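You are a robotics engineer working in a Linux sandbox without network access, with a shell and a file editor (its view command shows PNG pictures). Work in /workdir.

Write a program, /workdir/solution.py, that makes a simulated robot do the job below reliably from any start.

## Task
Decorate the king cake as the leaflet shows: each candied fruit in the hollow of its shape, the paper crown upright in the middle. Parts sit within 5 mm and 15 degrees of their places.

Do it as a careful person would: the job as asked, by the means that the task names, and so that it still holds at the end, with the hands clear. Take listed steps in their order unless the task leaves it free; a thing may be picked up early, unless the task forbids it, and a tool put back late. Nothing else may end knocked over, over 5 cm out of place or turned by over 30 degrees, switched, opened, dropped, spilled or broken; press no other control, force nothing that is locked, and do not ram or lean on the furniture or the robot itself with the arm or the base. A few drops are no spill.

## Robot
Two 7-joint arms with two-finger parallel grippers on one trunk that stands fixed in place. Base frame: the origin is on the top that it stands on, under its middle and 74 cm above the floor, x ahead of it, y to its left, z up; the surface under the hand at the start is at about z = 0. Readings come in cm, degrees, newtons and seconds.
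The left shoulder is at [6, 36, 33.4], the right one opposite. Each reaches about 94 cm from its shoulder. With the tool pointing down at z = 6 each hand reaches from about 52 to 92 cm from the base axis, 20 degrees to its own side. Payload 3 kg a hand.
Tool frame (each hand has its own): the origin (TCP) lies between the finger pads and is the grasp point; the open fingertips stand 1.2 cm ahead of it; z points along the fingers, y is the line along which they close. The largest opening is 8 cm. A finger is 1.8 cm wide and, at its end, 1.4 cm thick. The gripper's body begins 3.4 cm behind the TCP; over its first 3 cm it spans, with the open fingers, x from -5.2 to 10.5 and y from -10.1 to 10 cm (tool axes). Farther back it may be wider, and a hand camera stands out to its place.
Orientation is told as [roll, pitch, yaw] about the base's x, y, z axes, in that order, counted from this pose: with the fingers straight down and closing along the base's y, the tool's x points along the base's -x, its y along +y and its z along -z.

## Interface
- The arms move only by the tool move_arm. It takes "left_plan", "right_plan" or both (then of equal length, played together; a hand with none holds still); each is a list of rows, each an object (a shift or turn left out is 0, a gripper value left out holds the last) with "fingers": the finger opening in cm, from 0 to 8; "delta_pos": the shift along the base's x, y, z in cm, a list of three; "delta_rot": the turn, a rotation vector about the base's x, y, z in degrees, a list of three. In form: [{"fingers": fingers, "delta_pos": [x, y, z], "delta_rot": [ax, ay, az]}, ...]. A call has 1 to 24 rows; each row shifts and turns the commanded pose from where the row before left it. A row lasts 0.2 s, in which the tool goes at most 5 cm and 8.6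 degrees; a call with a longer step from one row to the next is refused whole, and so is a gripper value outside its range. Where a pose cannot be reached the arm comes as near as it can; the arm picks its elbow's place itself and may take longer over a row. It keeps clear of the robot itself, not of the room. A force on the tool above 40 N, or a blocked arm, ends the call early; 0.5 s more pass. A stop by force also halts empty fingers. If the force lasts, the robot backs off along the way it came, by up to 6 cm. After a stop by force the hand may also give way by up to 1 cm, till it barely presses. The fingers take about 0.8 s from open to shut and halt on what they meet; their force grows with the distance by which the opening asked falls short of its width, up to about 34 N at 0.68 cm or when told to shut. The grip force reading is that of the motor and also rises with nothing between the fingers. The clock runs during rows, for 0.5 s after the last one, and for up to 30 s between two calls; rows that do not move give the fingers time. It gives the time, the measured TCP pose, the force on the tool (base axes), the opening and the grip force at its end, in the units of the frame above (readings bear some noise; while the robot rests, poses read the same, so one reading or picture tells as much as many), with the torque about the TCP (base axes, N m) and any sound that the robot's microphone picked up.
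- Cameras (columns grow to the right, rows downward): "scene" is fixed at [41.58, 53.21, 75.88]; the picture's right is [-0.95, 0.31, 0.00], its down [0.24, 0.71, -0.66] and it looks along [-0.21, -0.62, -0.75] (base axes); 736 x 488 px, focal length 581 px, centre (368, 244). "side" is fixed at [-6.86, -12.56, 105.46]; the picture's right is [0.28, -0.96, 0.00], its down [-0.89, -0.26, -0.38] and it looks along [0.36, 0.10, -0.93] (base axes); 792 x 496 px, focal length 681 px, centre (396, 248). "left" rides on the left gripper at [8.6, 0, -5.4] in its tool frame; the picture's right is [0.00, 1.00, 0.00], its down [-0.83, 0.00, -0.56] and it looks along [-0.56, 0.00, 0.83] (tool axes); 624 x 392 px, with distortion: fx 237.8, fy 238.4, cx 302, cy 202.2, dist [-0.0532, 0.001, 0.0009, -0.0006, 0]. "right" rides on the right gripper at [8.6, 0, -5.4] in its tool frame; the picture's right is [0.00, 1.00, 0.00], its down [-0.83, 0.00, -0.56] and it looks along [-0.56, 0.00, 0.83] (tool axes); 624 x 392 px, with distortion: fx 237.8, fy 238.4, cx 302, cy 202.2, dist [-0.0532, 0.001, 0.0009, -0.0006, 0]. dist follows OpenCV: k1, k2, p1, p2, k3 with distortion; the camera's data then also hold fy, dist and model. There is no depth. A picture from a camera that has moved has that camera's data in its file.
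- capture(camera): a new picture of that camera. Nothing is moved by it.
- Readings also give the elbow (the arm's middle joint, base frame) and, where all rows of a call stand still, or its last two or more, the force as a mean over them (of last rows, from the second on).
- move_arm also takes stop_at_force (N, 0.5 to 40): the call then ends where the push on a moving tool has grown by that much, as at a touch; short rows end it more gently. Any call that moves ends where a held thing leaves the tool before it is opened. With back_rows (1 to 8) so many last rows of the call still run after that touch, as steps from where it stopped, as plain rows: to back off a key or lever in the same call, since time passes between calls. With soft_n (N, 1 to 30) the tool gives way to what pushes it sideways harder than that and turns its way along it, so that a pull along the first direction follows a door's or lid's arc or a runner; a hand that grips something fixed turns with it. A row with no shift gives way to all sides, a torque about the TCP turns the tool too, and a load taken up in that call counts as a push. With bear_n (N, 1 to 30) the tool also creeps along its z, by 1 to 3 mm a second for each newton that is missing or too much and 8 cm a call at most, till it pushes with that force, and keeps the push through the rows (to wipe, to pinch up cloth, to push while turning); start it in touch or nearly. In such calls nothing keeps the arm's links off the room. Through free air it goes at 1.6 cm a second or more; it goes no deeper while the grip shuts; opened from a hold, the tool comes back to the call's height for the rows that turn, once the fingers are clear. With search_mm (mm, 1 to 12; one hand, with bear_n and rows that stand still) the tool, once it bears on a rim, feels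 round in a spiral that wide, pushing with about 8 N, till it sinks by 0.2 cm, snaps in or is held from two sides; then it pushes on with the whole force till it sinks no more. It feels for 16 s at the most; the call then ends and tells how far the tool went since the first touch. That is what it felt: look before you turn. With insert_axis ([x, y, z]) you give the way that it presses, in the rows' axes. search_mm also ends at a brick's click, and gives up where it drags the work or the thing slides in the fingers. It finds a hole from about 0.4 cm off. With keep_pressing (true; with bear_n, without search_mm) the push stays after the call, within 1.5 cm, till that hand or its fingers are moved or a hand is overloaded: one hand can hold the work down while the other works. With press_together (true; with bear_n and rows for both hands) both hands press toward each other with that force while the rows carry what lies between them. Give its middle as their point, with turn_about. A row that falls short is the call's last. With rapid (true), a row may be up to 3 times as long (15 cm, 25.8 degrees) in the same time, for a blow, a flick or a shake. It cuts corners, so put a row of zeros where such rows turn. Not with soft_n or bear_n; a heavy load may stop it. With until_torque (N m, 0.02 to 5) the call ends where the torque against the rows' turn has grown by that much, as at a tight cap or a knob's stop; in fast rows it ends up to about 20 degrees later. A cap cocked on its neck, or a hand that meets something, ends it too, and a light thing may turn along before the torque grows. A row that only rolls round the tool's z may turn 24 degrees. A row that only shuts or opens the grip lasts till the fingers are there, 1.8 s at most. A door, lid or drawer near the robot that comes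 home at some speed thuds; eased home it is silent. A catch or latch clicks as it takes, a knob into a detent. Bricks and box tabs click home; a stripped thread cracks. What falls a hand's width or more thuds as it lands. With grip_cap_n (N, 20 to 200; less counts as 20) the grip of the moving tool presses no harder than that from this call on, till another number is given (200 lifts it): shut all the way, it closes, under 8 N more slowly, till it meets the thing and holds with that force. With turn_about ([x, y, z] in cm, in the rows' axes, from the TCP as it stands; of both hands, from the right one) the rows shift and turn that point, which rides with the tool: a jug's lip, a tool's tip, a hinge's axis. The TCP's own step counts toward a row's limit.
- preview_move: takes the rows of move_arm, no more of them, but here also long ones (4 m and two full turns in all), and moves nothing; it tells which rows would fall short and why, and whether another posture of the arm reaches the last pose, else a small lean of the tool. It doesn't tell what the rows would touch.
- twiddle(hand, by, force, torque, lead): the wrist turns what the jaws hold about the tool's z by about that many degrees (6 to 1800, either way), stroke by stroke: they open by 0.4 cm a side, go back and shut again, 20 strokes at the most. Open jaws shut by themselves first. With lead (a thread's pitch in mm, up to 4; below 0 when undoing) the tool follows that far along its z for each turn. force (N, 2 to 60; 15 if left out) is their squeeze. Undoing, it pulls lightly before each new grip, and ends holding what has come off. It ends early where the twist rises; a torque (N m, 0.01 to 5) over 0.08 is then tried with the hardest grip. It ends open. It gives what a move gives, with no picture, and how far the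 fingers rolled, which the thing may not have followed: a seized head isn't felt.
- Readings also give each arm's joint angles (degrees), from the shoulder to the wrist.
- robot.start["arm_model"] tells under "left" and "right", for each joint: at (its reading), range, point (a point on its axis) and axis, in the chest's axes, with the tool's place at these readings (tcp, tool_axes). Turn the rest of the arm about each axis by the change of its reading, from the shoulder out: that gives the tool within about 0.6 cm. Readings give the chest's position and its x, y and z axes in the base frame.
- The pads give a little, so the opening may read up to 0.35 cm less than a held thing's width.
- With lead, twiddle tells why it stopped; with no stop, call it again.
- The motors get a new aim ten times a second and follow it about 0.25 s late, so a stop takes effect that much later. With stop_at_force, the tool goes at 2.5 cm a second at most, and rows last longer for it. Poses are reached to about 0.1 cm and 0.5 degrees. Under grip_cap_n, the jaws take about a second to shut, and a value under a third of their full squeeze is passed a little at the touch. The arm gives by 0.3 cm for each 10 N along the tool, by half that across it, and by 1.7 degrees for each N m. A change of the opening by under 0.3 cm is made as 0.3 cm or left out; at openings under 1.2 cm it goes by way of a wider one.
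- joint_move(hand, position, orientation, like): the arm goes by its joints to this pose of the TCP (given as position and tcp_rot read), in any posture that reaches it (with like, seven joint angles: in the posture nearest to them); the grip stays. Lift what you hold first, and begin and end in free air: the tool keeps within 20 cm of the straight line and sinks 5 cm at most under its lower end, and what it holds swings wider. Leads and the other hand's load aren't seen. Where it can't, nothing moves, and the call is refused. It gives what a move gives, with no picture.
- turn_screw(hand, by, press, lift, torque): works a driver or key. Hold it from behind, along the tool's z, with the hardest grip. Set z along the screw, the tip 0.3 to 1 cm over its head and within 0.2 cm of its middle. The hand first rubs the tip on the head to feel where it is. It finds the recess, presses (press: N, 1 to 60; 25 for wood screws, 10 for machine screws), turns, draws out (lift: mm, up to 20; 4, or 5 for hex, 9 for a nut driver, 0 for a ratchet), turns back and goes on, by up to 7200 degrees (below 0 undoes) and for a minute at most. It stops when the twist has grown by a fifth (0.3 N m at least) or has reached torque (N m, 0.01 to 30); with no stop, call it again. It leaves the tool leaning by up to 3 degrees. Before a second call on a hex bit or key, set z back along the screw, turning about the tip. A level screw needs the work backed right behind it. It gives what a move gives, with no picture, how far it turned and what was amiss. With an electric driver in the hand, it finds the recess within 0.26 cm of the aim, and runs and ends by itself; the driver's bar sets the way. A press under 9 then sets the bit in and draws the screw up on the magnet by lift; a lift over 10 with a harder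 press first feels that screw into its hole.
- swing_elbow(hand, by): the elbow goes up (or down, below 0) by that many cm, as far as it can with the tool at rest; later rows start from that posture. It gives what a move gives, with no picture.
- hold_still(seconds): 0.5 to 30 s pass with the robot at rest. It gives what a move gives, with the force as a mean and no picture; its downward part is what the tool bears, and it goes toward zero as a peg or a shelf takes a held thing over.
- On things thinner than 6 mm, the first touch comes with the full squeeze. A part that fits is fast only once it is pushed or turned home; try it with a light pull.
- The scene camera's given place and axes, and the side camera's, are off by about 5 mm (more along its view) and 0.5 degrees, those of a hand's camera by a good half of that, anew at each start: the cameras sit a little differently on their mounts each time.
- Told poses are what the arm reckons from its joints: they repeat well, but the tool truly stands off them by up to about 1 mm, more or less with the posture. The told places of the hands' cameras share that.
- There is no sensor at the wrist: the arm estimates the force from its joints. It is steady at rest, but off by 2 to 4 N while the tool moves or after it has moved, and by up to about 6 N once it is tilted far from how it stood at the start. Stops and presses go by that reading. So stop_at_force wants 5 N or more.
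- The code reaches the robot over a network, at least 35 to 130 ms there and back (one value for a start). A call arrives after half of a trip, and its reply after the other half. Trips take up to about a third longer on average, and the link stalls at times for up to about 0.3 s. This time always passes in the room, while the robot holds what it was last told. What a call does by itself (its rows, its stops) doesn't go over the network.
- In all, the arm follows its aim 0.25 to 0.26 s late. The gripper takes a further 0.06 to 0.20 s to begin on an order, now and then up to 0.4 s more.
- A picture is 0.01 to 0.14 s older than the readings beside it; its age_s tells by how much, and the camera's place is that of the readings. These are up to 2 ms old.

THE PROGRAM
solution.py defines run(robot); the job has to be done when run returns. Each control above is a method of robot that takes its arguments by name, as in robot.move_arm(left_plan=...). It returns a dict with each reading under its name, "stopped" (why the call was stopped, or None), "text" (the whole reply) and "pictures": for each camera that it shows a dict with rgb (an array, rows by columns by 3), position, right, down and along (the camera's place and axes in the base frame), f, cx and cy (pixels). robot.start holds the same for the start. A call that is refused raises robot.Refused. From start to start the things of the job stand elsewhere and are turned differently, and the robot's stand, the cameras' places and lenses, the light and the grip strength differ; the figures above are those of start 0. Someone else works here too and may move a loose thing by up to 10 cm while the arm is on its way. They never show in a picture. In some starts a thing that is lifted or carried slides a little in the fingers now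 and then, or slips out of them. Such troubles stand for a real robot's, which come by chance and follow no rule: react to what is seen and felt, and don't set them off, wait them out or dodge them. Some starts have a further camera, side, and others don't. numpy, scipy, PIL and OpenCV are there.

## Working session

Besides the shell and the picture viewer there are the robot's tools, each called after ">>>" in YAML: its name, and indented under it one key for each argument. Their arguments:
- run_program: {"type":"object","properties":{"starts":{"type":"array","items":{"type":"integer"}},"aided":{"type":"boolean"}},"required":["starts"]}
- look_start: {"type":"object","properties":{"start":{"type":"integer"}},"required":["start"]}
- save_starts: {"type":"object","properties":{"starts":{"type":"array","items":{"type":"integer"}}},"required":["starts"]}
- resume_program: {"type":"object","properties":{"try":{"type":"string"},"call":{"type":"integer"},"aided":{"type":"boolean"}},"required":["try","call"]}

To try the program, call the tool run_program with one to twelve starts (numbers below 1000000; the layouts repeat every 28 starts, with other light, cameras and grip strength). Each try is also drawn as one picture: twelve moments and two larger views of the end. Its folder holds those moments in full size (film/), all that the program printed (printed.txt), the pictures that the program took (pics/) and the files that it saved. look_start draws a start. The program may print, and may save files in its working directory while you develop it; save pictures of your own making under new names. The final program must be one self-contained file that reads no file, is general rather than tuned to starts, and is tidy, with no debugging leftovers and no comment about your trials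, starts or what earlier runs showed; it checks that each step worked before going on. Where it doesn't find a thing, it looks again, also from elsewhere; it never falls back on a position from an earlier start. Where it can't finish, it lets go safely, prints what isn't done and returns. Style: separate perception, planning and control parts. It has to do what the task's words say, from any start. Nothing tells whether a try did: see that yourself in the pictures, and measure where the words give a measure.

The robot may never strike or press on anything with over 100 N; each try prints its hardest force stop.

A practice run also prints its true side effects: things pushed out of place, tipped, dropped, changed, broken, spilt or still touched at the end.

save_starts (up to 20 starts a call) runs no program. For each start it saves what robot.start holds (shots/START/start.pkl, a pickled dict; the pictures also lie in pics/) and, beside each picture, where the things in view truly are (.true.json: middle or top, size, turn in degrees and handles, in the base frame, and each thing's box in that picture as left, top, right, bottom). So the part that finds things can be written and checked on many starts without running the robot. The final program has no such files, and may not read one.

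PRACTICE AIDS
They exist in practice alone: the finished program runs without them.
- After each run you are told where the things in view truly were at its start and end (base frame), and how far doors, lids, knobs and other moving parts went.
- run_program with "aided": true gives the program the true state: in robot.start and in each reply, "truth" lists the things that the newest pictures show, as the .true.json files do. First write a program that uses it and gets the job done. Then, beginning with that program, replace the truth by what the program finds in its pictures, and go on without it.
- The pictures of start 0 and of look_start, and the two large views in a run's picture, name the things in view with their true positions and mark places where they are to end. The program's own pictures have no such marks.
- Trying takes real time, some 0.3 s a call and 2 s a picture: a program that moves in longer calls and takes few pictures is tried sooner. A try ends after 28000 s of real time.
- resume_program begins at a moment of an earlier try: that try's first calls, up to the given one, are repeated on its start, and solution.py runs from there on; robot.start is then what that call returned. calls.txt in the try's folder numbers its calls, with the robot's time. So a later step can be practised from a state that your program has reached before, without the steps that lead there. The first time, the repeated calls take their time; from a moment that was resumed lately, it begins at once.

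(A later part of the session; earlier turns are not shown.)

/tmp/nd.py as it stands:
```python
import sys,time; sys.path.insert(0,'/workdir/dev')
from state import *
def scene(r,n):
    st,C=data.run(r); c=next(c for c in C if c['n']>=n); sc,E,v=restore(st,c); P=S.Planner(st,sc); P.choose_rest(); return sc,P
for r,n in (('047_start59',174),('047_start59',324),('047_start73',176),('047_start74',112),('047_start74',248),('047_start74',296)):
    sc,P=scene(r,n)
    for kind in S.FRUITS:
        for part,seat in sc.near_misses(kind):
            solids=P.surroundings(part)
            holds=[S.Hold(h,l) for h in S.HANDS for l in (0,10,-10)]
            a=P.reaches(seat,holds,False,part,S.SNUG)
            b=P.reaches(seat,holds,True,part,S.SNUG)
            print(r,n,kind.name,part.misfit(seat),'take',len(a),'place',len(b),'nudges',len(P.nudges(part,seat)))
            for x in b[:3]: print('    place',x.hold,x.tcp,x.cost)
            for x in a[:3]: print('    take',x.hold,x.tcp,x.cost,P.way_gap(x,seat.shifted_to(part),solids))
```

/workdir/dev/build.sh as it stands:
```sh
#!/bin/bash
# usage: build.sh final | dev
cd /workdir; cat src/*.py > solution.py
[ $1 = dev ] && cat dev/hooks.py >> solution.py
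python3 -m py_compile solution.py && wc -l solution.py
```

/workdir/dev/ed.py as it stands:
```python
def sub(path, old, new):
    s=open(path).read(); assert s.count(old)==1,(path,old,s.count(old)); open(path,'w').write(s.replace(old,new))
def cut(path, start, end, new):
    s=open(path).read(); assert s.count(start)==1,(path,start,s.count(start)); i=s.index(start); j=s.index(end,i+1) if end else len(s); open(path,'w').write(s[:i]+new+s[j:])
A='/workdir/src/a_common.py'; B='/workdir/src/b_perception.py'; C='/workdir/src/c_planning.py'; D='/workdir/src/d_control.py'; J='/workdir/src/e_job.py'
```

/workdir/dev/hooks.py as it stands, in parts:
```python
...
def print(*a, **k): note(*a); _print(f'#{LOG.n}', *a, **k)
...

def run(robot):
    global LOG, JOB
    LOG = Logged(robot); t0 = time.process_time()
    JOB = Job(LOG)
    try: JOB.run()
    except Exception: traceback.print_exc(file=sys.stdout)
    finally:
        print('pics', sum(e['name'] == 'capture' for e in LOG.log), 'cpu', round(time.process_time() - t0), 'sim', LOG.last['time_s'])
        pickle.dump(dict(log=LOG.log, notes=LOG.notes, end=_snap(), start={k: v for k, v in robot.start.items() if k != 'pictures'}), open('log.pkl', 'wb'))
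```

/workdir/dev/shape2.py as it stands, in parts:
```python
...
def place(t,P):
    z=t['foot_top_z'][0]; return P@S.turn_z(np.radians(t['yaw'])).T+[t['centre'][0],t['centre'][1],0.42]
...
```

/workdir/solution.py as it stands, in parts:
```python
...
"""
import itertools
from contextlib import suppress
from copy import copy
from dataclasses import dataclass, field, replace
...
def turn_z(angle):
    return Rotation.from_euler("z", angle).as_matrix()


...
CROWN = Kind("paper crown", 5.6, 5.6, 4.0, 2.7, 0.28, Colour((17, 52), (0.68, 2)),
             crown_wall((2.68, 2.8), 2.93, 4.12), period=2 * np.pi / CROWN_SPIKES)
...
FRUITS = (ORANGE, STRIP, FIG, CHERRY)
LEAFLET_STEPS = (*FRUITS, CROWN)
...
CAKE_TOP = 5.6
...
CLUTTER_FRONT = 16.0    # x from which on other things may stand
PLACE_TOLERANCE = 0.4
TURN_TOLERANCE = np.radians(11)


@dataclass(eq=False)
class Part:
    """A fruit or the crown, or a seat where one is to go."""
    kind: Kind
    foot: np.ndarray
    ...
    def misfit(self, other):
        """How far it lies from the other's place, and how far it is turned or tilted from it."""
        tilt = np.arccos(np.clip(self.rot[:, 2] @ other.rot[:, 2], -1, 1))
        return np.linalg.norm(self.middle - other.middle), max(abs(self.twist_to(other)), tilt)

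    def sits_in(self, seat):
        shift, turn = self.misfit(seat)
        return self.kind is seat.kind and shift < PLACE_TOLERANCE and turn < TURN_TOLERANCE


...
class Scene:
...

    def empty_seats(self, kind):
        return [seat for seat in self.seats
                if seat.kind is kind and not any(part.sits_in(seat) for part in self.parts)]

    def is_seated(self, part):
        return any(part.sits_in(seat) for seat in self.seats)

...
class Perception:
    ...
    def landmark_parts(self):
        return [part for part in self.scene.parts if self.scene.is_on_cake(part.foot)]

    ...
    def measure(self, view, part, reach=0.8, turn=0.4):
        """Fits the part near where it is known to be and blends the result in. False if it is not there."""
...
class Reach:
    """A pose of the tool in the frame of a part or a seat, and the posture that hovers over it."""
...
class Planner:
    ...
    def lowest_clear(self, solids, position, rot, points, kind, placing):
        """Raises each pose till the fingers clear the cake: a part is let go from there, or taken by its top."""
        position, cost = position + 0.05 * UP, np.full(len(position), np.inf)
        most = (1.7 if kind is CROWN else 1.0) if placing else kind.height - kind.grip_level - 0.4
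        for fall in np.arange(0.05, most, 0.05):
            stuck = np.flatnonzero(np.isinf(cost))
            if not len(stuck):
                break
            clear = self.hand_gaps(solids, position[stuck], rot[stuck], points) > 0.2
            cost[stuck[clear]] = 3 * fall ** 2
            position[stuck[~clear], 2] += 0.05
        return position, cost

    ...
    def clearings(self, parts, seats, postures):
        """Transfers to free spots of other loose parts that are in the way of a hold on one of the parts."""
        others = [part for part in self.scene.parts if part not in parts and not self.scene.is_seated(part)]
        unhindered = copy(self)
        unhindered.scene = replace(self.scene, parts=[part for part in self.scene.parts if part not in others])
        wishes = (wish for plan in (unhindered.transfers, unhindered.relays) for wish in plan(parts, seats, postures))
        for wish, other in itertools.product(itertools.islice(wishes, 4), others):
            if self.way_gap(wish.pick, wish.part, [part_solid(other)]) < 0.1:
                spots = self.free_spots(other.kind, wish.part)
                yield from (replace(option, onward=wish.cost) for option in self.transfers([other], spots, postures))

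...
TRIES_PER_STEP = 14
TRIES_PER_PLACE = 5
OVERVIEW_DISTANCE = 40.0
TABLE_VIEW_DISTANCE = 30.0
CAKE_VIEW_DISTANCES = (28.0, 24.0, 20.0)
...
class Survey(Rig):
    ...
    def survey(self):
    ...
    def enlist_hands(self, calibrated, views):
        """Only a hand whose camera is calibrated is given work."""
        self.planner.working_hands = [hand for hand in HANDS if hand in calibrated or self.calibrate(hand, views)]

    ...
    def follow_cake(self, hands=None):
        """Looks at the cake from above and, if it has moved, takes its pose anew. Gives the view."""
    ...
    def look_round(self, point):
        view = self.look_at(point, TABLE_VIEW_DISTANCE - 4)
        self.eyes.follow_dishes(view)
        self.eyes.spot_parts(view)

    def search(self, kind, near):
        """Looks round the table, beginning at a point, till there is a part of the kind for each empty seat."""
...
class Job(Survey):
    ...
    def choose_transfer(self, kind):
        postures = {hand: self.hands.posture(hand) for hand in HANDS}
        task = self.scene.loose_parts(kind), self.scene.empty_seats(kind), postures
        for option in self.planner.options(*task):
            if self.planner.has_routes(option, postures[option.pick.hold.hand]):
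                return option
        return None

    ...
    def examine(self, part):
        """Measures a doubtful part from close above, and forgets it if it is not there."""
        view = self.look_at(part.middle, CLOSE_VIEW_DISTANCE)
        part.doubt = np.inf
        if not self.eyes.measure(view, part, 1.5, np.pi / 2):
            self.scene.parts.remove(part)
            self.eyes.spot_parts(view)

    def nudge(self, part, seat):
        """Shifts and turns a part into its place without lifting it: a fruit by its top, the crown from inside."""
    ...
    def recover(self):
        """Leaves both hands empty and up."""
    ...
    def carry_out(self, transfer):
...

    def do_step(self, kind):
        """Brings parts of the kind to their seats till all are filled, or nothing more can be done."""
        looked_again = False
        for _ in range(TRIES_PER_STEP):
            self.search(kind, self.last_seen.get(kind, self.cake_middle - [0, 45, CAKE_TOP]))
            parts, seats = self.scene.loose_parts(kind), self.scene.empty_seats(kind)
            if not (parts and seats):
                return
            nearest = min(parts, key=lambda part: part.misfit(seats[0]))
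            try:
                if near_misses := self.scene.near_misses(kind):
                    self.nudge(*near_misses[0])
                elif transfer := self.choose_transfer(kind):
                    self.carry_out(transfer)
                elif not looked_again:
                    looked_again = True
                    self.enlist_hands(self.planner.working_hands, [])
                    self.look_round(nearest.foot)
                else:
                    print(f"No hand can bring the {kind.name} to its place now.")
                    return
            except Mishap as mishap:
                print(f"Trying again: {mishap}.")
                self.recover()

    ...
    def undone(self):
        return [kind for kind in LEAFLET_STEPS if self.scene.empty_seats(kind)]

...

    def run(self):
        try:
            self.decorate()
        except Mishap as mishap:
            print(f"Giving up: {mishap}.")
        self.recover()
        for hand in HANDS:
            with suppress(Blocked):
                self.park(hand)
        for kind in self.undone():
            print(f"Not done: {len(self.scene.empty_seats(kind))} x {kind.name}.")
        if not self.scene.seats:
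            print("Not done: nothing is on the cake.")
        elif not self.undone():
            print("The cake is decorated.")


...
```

```bash
cd /workdir/dev && grep -n "sits_in\|is_seated\|empty_seats\|loose_parts\|near_misses\|TOLERANCE" ../src/*.py | cut -c1-170 && cat > /tmp/e1.py <<'EOF'
import sys; sys.path.insert(0,'/workdir/dev')
from ed import *
sub(A,"""PLACE_TOLERANCE = 0.4
TURN_TOLERANCE = np.radians(11)
""","""PLACE_TOLERANCE = 0.5
TURN_TOLERANCE = np.radians(15)
SAFE_SHARE = 0.72       # of the tolerances: the rest is left for errors of measurement
""")
cut(A,"    def sits_in(self, seat):","\n\n@dataclass(eq=False)\nclass Flat",'''    def lies_in(self, seat):
        """Whether it is in the seat's hollow, or the crown in the cake's hole, be it well placed or not."""
        shift, turn = self.misfit(seat)
        return self.kind is seat.kind and shift < (CROWN.width / 2 if self.kind is CROWN else 0.75) and turn < 0.6

    def sits_in(self, seat, share=SAFE_SHARE):
        shift, turn = self.misfit(seat)
        return self.kind is seat.kind and shift < share * PLACE_TOLERANCE and turn < share * TURN_TOLERANCE
''')
cut(A,"    def empty_seats(self, kind):",None,'''    def seat_of(self, part):
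        return next((seat for seat in self.seats if part.lies_in(seat)), None)

    def empty_seats(self, kind):
        return [seat for seat in self.seats
                if seat.kind is kind and not any(part.lies_in(seat) for part in self.parts)]

    def loose_parts(self, kind):
        return [part for part in self.parts if part.kind is kind and not self.seat_of(part)]

    def near_misses(self, kind):
        """The parts of the kind that lie in a seat, but not well."""
        return [part for part in self.parts
                if part.kind is kind and self.seat_of(part) and not part.sits_in(self.seat_of(part))]

    def unfinished_seats(self):
        return [seat for seat in self.seats if not any(part.sits_in(seat, share=1.0) for part in self.parts)]
''')
sub(C,"if part not in parts and not self.scene.is_seated(part)]","if part not in parts and not self.scene.seat_of(part)]")
sub(C,"else kind.height - kind.grip_level - 0.4","else kind.height - kind.grip_level - 0.25")
sub(J,"TRIES_PER_PLACE = 5\n","TRIES_PER_PLACE = 5\nTRIES_PER_NUDGE = 3\n")
cut(J,"    def do_step(self, kind):","    def run(self):",'''    def fill_seats(self, kind):
        """Brings parts of the kind to their seats till all are filled, or nothing more can be done."""
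        looked_again = False
        for _ in range(TRIES_PER_STEP):
            self.search(kind, self.last_seen.get(kind, self.cake_middle - [0, 45, CAKE_TOP]))
            parts, seats = self.scene.loose_parts(kind), self.scene.empty_seats(kind)
            if not (parts and seats):
                return
            try:
                if transfer := self.choose_transfer(kind):
                    self.carry_out(transfer)
                elif not looked_again:
                    looked_again = True
                    self.enlist_hands(self.planner.working_hands, [])
                    self.look_round(min(parts, key=lambda part: part.misfit(seats[0])).foot)
                else:
                    print(f"No hand can bring the {kind.name} to its place now.")
                    return
            except Mishap as mishap:
                print(f"Trying again: {mishap}.")
                self.recover()

    def do_step(self, kind):
        """One step of the leaflet. Near misses are put right at once, while there is room for the fingers."""
        self.fill_seats(kind)
        for _ in range(TRIES_PER_NUDGE):
            for part in self.scene.near_misses(kind):
                with suppress(Mishap):
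                    self.nudge(part, self.scene.seat_of(part))

    def inspect(self):
        """Checks from above that all that was set down on the cake still sits in its place."""
        view = self.follow_cake()
        for part in self.eyes.landmark_parts():
            if not (self.eyes.measure(view, part, 0.5) and any(part.sits_in(seat) for seat in self.scene.seats)):
                self.examine(part)

    def decorate(self):
        self.survey()
        for steps in (FRUITS, LEAFLET_STEPS, LEAFLET_STEPS):
            for kind in steps:
                self.do_step(kind)
            with suppress(Mishap):
                self.inspect()
            if not self.scene.unfinished_seats():
                return

''')
cut(J,"        for kind in self.undone():","\n\ndef run(robot)",'''        self.report()

    def report(self):
        missing = Counter(seat.kind.name for seat in self.scene.unfinished_seats())
        for name, count in missing.items():
            print(f"Not done: {count} x {name}.")
        if not self.scene.seats:
            print("Not done: nothing is on the cake.")
        elif not missing:
            print("The cake is decorated.")
''')
sub(A,"import itertools\n","import itertools\nfrom collections import Counter\n")
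EOF
python3 /tmp/e1.py && ./build.sh final && grep -n "is_seated\|undone" ../solution.py hooks.py; sed -i 's/for part,seat in sc.near_misses(kind):/for part,seat in [(p,sc.seat_of(p)) for p in sc.near_misses(kind)]:/' /tmp/nd.py; cd /workdir; OMP_NUM_THREADS=1 python3 /tmp/nd.py | grep -v "    place"
```

```text
../src/a_common.py:170:PLACE_TOLERANCE = 0.4
../src/a_common.py:171:TURN_TOLERANCE = np.radians(11)
../src/a_common.py:208:    def sits_in(self, seat):
../src/a_common.py:210:        return self.kind is seat.kind and shift < PLACE_TOLERANCE and turn < TURN_TOLERANCE
../src/a_common.py:281:    def empty_seats(self, kind):
../src/a_common.py:283:                if seat.kind is kind and not any(part.sits_in(seat) for part in self.parts)]
../src/a_common.py:285:    def is_seated(self, part):
../src/a_common.py:286:        return any(part.sits_in(seat) for seat in self.seats)
../src/a_common.py:288:    def loose_parts(self, kind):
../src/a_common.py:289:        return [part for part in self.parts if part.kind is kind and not self.is_seated(part)]
../src/a_common.py:291:    def near_misses(self, kind):
../src/a_common.py:293:        return [(part, seat) for part in self.loose_parts(kind) for seat in self.empty_seats(kind)
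../src/c_planning.py:575:        others = [part for part in self.scene.parts if part not in parts and not self.scene.is_seated(part)]
../src/c_planning.py:597:        seats = [seat for seat in self.scene.empty_seats(target.kind) if target in self.scene.seats
../src/e_job.py:167:            if len(self.scene.loose_parts(kind)) >= len(self.scene.empty_seats(kind)):
../src/e_job.py:184:        task = self.scene.loose_parts(kind), self.scene.empty_seats(kind), postures
../src/e_job.py:279:        if not (self.eyes.measure(self.look(hand), part) and part.sits_in(seat)):
../src/e_job.py:364:            parts, seats = self.scene.loose_parts(kind), self.scene.empty_seats(kind)
../src/e_job.py:369:                if near_misses := self.scene.near_misses(kind):
../src/e_job.py:370:                    self.nudge(*near_misses[0])
../src/e_job.py:388:            if not (self.eyes.measure(view, part, 0.5) and self.scene.is_seated(part)):
../src/e_job.py:392:        return [kind for kind in LEAFLET_STEPS if self.scene.empty_seats(kind)]
../src/e_job.py:414:            print(f"Not done: {len(self.scene.empty_seats(kind))} x {kind.name}.")
2092 solution.py
047_start59 174 pumpkin strip (np.float64(0.4989985585780059), np.float64(2.1073424255447017e-08)) take 11 place 11 nudges 11
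    take Hold(hand='right', lean_degrees=0, by_ends=False) [0.  0.  2.2] 2.2500000172263968 0.3333333333333144
    take Hold(hand='left', lean_degrees=10, by_ends=False) [-0.02 -0.    2.34] 2.410090785132024 0.3552931852775387
    take Hold(hand='left', lean_degrees=-10, by_ends=False) [-0.02 -0.    2.34] 2.4100926441412795 0.3552931852775387
047_start59 324 orange (np.float64(0.40502992217010614), np.float64(0.13652937410500732)) take 0 place 0 nudges 0
047_start59 324 pumpkin strip (np.float64(0.4022963947701804), np.float64(0.018878173756556205)) take 0 place 3 nudges 0
047_start73 176 pumpkin strip (np.float64(0.5167183000816777), np.float64(2.580956827951785e-08)) take 12 place 12 nudges 12
    take Hold(hand='left', lean_degrees=0, by_ends=False) [0.  0.  2.2] 2.2500000002548437 0.3333333333333174
    take Hold(hand='left', lean_degrees=0, by_ends=False) [0.  0.  2.2] 2.2500000057037552 0.3333333333333174
    take Hold(hand='right', lean_degrees=0, by_ends=False) [0.  0.  2.2] 2.2500000130786826 0.3333333333333174
047_start74 112 pumpkin strip (np.float64(0.6270904444750856), np.float64(8.881784197001252e-16)) take 7 place 7 nudges 7
    take Hold(hand='right', lean_degrees=-10, by_ends=False) [-0.02  0.    2.34] 3.1770717194854408 0.3552931852775506
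    take Hold(hand='left', lean_degrees=10, by_ends=False) [-0.02  0.    2.34] 3.844104196739628 0.3552931852775506
    take Hold(hand='left', lean_degrees=-10, by_ends=False) [-0.02  0.    2.34] 3.84823607138393 0.3552931852775506
047_start74 248 orange (np.float64(0.47462912157354864), np.float64(0.08437952187013686)) take 0 place 0 nudges 0
047_start74 248 pumpkin strip (np.float64(0.6147993706311591), np.float64(8.881784197001252e-16)) take 0 place 0 nudges 0
047_start74 296 orange (np.float64(0.45931419035784876), np.float64(0.0854500308967141)) take 0 place 0 nudges 0
047_start74 296 pumpkin strip (np.float64(0.609226185233134), np.float64(8.881784197001252e-16)) take 0 place 0 nudges 0
```

```bash
cd /workdir && cat > /tmp/bench.py <<'EOF'

_plain_release = Reach.release_pose
def _release(self, load, seat):
    p, r = _plain_release(self, load, seat)
    if seat in JOB.scene.seats:
        i = JOB.scene.seats.index(seat)
        if i in (0, 4): p = p + (0.55 if i else -0.55) * seat.rot[:, 0]
        if i == 2: p = p + 0.5 * seat.rot[:, 0]
        if i == 6:
            t = turn_z(np.radians(20)); p, r = seat.middle + t @ (p - seat.middle), t @ r
        if i == 12: p = p + [0.5, -0.5, 0]
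    return p, r
Reach.release_pose = _release
EOF
dev/build.sh dev && cat /tmp/bench.py >> solution.py
```

```text
2156 solution.py
```

>>> run_program:
  starts: [84,59,78]

```text
start 84: the program ran to its end; ended at 509 s after 356 calls; force stops 0; side effects: none; picture: runs/048_start84/film.png
truly, at the start (base frame, cm): candied orange middle [25.5, 19.3, 1.2], turned 29.0 degrees; candied cherry middle [29.9, -40.5, 1.4], turned -3.0 degrees; candied pumpkin strip middle [32.5, 14.2, 1.1], turned 21.0 degrees; candied fig middle [40.0, -31.9, 1.8], turned -13.0 degrees; candied orange middle [35.6, -39.4, 1.2], turned 33.0 degrees; candied cherry middle [36.5, 21.8, 1.4], turned 31.0 degrees; candied pumpkin strip middle [28.4, -33.9, 1.1], turned 35.0 degrees; candied fig middle [26.4, 13.0, 1.8], turned -3.0 degrees; candied orange middle [37.9, 15.2, 1.2], turned -4.0 degrees; candied cherry middle [31.1, 20.4, 1.4], turned 11.0 degrees; candied pumpkin strip middle [41.3, -38.3, 1.1], turned -11.0 degrees; candied fig middle [34.3, -32.8, 1.8], turned 28.0 degrees; paper crown middle [19.9, -57.4, 2.0], turned 5.0 degrees; leaflet middle [61.4, -4.1, 13.3], turned -94.0 degrees; king cake middle [33.7, -8.0, 2.8], turned -90.0 degrees; fruit dish middle [31.7, 17.3, 0.6], turned -78.0 degrees
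truly, at the end (base frame, cm): candied orange middle [25.5, -8.1, 5.6], turned 8.0 degrees; candied cherry middle [26.7, -12.1, 5.8], turned 58.0 degrees; candied pumpkin strip middle [29.6, -0.9, 5.6], turned -60.0 degrees; candied fig middle [26.6, -4.0, 6.2], turned 4.0 degrees; candied orange middle [37.8, -0.9, 5.6], turned 61.0 degrees; candied cherry middle [33.6, 0.1, 5.8], turned 2.0 degrees; candied pumpkin strip middle [29.6, -15.2, 5.6], turned 60.0 degrees; candied fig middle [40.8, -3.9, 6.2], turned -47.0 degrees; candied orange middle [37.8, -15.1, 5.6], turned -61.0 degrees; candied cherry middle [40.8, -12.2, 5.8], turned -36.0 degrees; candied pumpkin strip middle [41.9, -8.0, 5.6], turned 0.0 degrees; candied fig middle [33.7, -16.4, 6.2], turned 42.0 degrees; paper crown middle [33.9, -8.2, 2.4], turned 49.0 degrees; leaflet middle [57.0, 69.0, 13.3], turned -90.0 degrees; cinnamon shaker middle [34.7, 45.5, 4.1], turned -90.0 degrees; silver sieve middle [34.2, 55.0, 1.2], turned -90.0 degrees
#56 examined orange True 0.45 0.0
#76 examined orange True 0.13 0.03
#97 examined orange True 0.15 0.26
#107 examined orange True 0.08 0.04
#107 nudged orange
#118 examined orange True 0.09 0.14
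#118 nudged orange
#139 examined pumpkin strip True 0.38 0.0
#180 examined pumpkin strip True 0.45 0.0
#189 examined pumpkin strip True 0.08 0.0
#189 nudged pumpkin strip
#197 examined pumpkin strip True 0.22 0.0
#197 nudged pumpkin strip
#335 examined paper crown True 0.8 0.0
#344 examined paper crown True 0.45 0.0
#344 nudged paper crown
#353 examined paper crown True 0.33 0.0
#353 nudged paper crown
#356 The cake is decorated.
#356 pics 120 cpu 49 sim 509.3

start 59: the program ran to its end; ended at 540 s after 357 calls; force stops 0; side effects: none; picture: runs/048_start59/film.png
truly, at the start (base frame, cm): candied orange middle [19.8, 30.1, 1.2], turned 38.0 degrees; candied cherry middle [28.1, -26.6, 1.4], turned -11.0 degrees; candied pumpkin strip middle [27.5, 26.0, 1.1], turned 29.0 degrees; candied fig middle [39.2, -19.5, 1.8], turned -20.0 degrees; candied orange middle [33.8, -26.3, 1.2], turned 25.0 degrees; candied cherry middle [30.3, 34.1, 1.4], turned 40.0 degrees; candied pumpkin strip middle [27.5, -19.9, 1.1], turned 27.0 degrees; candied fig middle [21.6, 23.9, 1.8], turned 5.0 degrees; candied orange middle [32.7, 27.8, 1.2], turned 5.0 degrees; candied cherry middle [25.2, 31.9, 1.4], turned 19.0 degrees; candied pumpkin strip middle [39.7, -26.0, 1.1], turned -19.0 degrees; candied fig middle [33.5, -19.6, 1.8], turned 21.0 degrees; paper crown middle [9.2, -14.8, 2.0], turned -113.0 degrees; leaflet middle [61.4, -7.6, 13.3], turned -88.0 degrees; fruit dish middle [33.5, -22.9, 0.6], turned -86.0 degrees; king cake middle [33.7, 2.0, 2.8], turned -90.0 degrees
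truly, at the end (base frame, cm): candied orange middle [25.6, 1.9, 5.6], turned -167.0 degrees; candied cherry middle [40.9, -2.1, 5.8], turned 13.0 degrees; candied pumpkin strip middle [29.5, 9.1, 5.6], turned -60.0 degrees; candied fig middle [33.8, -6.3, 6.2], turned -5.0 degrees; candied orange middle [37.9, 9.3, 5.6], turned 58.0 degrees; candied cherry middle [33.6, 10.1, 5.8], turned 13.0 degrees; candied pumpkin strip middle [29.6, -5.2, 5.6], turned 60.0 degrees; candied fig middle [26.5, 6.0, 6.2], turned -24.0 degrees; candied orange middle [37.8, -5.1, 5.6], turned -61.0 degrees; candied cherry middle [26.6, -2.2, 5.8], turned -10.0 degrees; candied pumpkin strip middle [41.9, 2.0, 5.6], turned 0.0 degrees; candied fig middle [40.6, 6.1, 6.2], turned 35.0 degrees; paper crown middle [33.8, 1.6, 2.4], turned -139.0 degrees; cinnamon shaker middle [34.7, 55.5, 4.1], turned -90.0 degrees; silver sieve middle [34.2, 65.0, 1.2], turned -90.0 degrees; brown cap middle [25.2, 56.0, 0.8], turned 90.0 degrees
#130 examined pumpkin strip True 0.43 0.0
#170 examined pumpkin strip True 0.51 0.03
#180 examined pumpkin strip True 0.15 0.0
#180 nudged pumpkin strip
#190 examined pumpkin strip True 0.06 0.03
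#190 nudged pumpkin strip
#257 Trying again: the cherry is not where it was.
#318 examined orange True 0.47 0.01
#341 examined paper crown True 0.45 0.0
#352 examined paper crown True 0.29 0.0
#352 nudged paper crown
#356 examined orange True 0.29 0.01
#357 The cake is decorated.
#357 pics 126 cpu 67 sim 540.4

start 78: the program ran to its end; ended at 494 s after 344 calls; force stops 0; side effects: none; picture: runs/048_start78/film.png
truly, at the start (base frame, cm): candied orange middle [32.2, 32.1, 1.2], turned 12.0 degrees; candied cherry middle [22.8, -26.0, 1.4], turned -17.0 degrees; candied pumpkin strip middle [37.4, 25.1, 1.1], turned 4.0 degrees; candied fig middle [34.6, -20.1, 1.8], turned -26.0 degrees; candied orange middle [28.5, -26.4, 1.2], turned 19.0 degrees; candied cherry middle [43.3, 31.2, 1.4], turned 14.0 degrees; candied pumpkin strip middle [22.9, -19.3, 1.1], turned 22.0 degrees; candied fig middle [31.1, 25.7, 1.8], turned -20.0 degrees; candied orange middle [42.8, 24.5, 1.2], turned -21.0 degrees; candied cherry middle [37.8, 31.4, 1.4], turned -7.0 degrees; candied pumpkin strip middle [34.3, -26.6, 1.1], turned -25.0 degrees; candied fig middle [28.9, -19.6, 1.8], turned 15.0 degrees; paper crown middle [36.0, -39.8, 2.0], turned 139.0 degrees; leaflet middle [61.0, 3.3, 13.3], turned -87.0 degrees; fruit dish middle [37.5, 28.3, 0.6], turned -95.0 degrees; king cake middle [33.7, 2.0, 2.8], turned -90.0 degrees
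truly, at the end (base frame, cm): candied orange middle [25.5, 1.9, 5.6], turned 9.0 degrees; candied cherry middle [40.8, -2.2, 5.8], turned -32.0 degrees; candied pumpkin strip middle [29.3, 9.4, 5.8], turned -59.0 degrees; candied fig middle [33.8, -6.2, 6.2], turned -11.0 degrees; candied orange middle [37.8, 9.1, 5.6], turned 58.0 degrees; candied cherry middle [26.6, -2.2, 5.8], turned -45.0 degrees; candied pumpkin strip middle [29.6, -5.1, 5.6], turned 60.0 degrees; candied fig middle [26.6, 5.9, 6.2], turned -49.0 degrees; candied orange middle [37.8, -5.2, 5.6], turned -58.0 degrees; candied cherry middle [33.6, 10.1, 5.8], turned -38.0 degrees; candied pumpkin strip middle [41.8, 2.0, 5.6], turned 0.0 degrees; candied fig middle [40.7, 6.0, 6.2], turned 49.0 degrees; paper crown middle [33.9, 1.9, 2.4], turned -164.0 degrees; cinnamon shaker middle [34.7, 55.5, 4.1], turned -90.0 degrees; leaflet middle [57.1, 79.0, 13.3], turned -90.0 degrees; silver sieve middle [34.2, 65.0, 1.2], turned -90.0 degrees
#57 examined orange True 0.54 0.04
#96 examined orange True 0.23 0.36
#106 examined orange True 0.07 0.04
#106 nudged orange
#117 examined orange True 0.08 0.12
#117 nudged orange
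#138 examined pumpkin strip True 0.48 0.0
#187 examined pumpkin strip True 0.12 0.0
#187 nudged pumpkin strip
#302 examined orange True 0.08 0.11
#304 examined pumpkin strip True 0.41 0.03
#325 examined paper crown True 0.64 0.0
#338 examined paper crown True 0.27 0.0
#338 nudged paper crown
#343 examined pumpkin strip True 0.43 0.01
#344 The cake is decorated.
#344 pics 119 cpu 44 sim 494.0
```

```bash
cd /workdir && dev/build.sh dev && awk 'length>120' src/*.py | wc -l
```

```text
2156 solution.py
0
```

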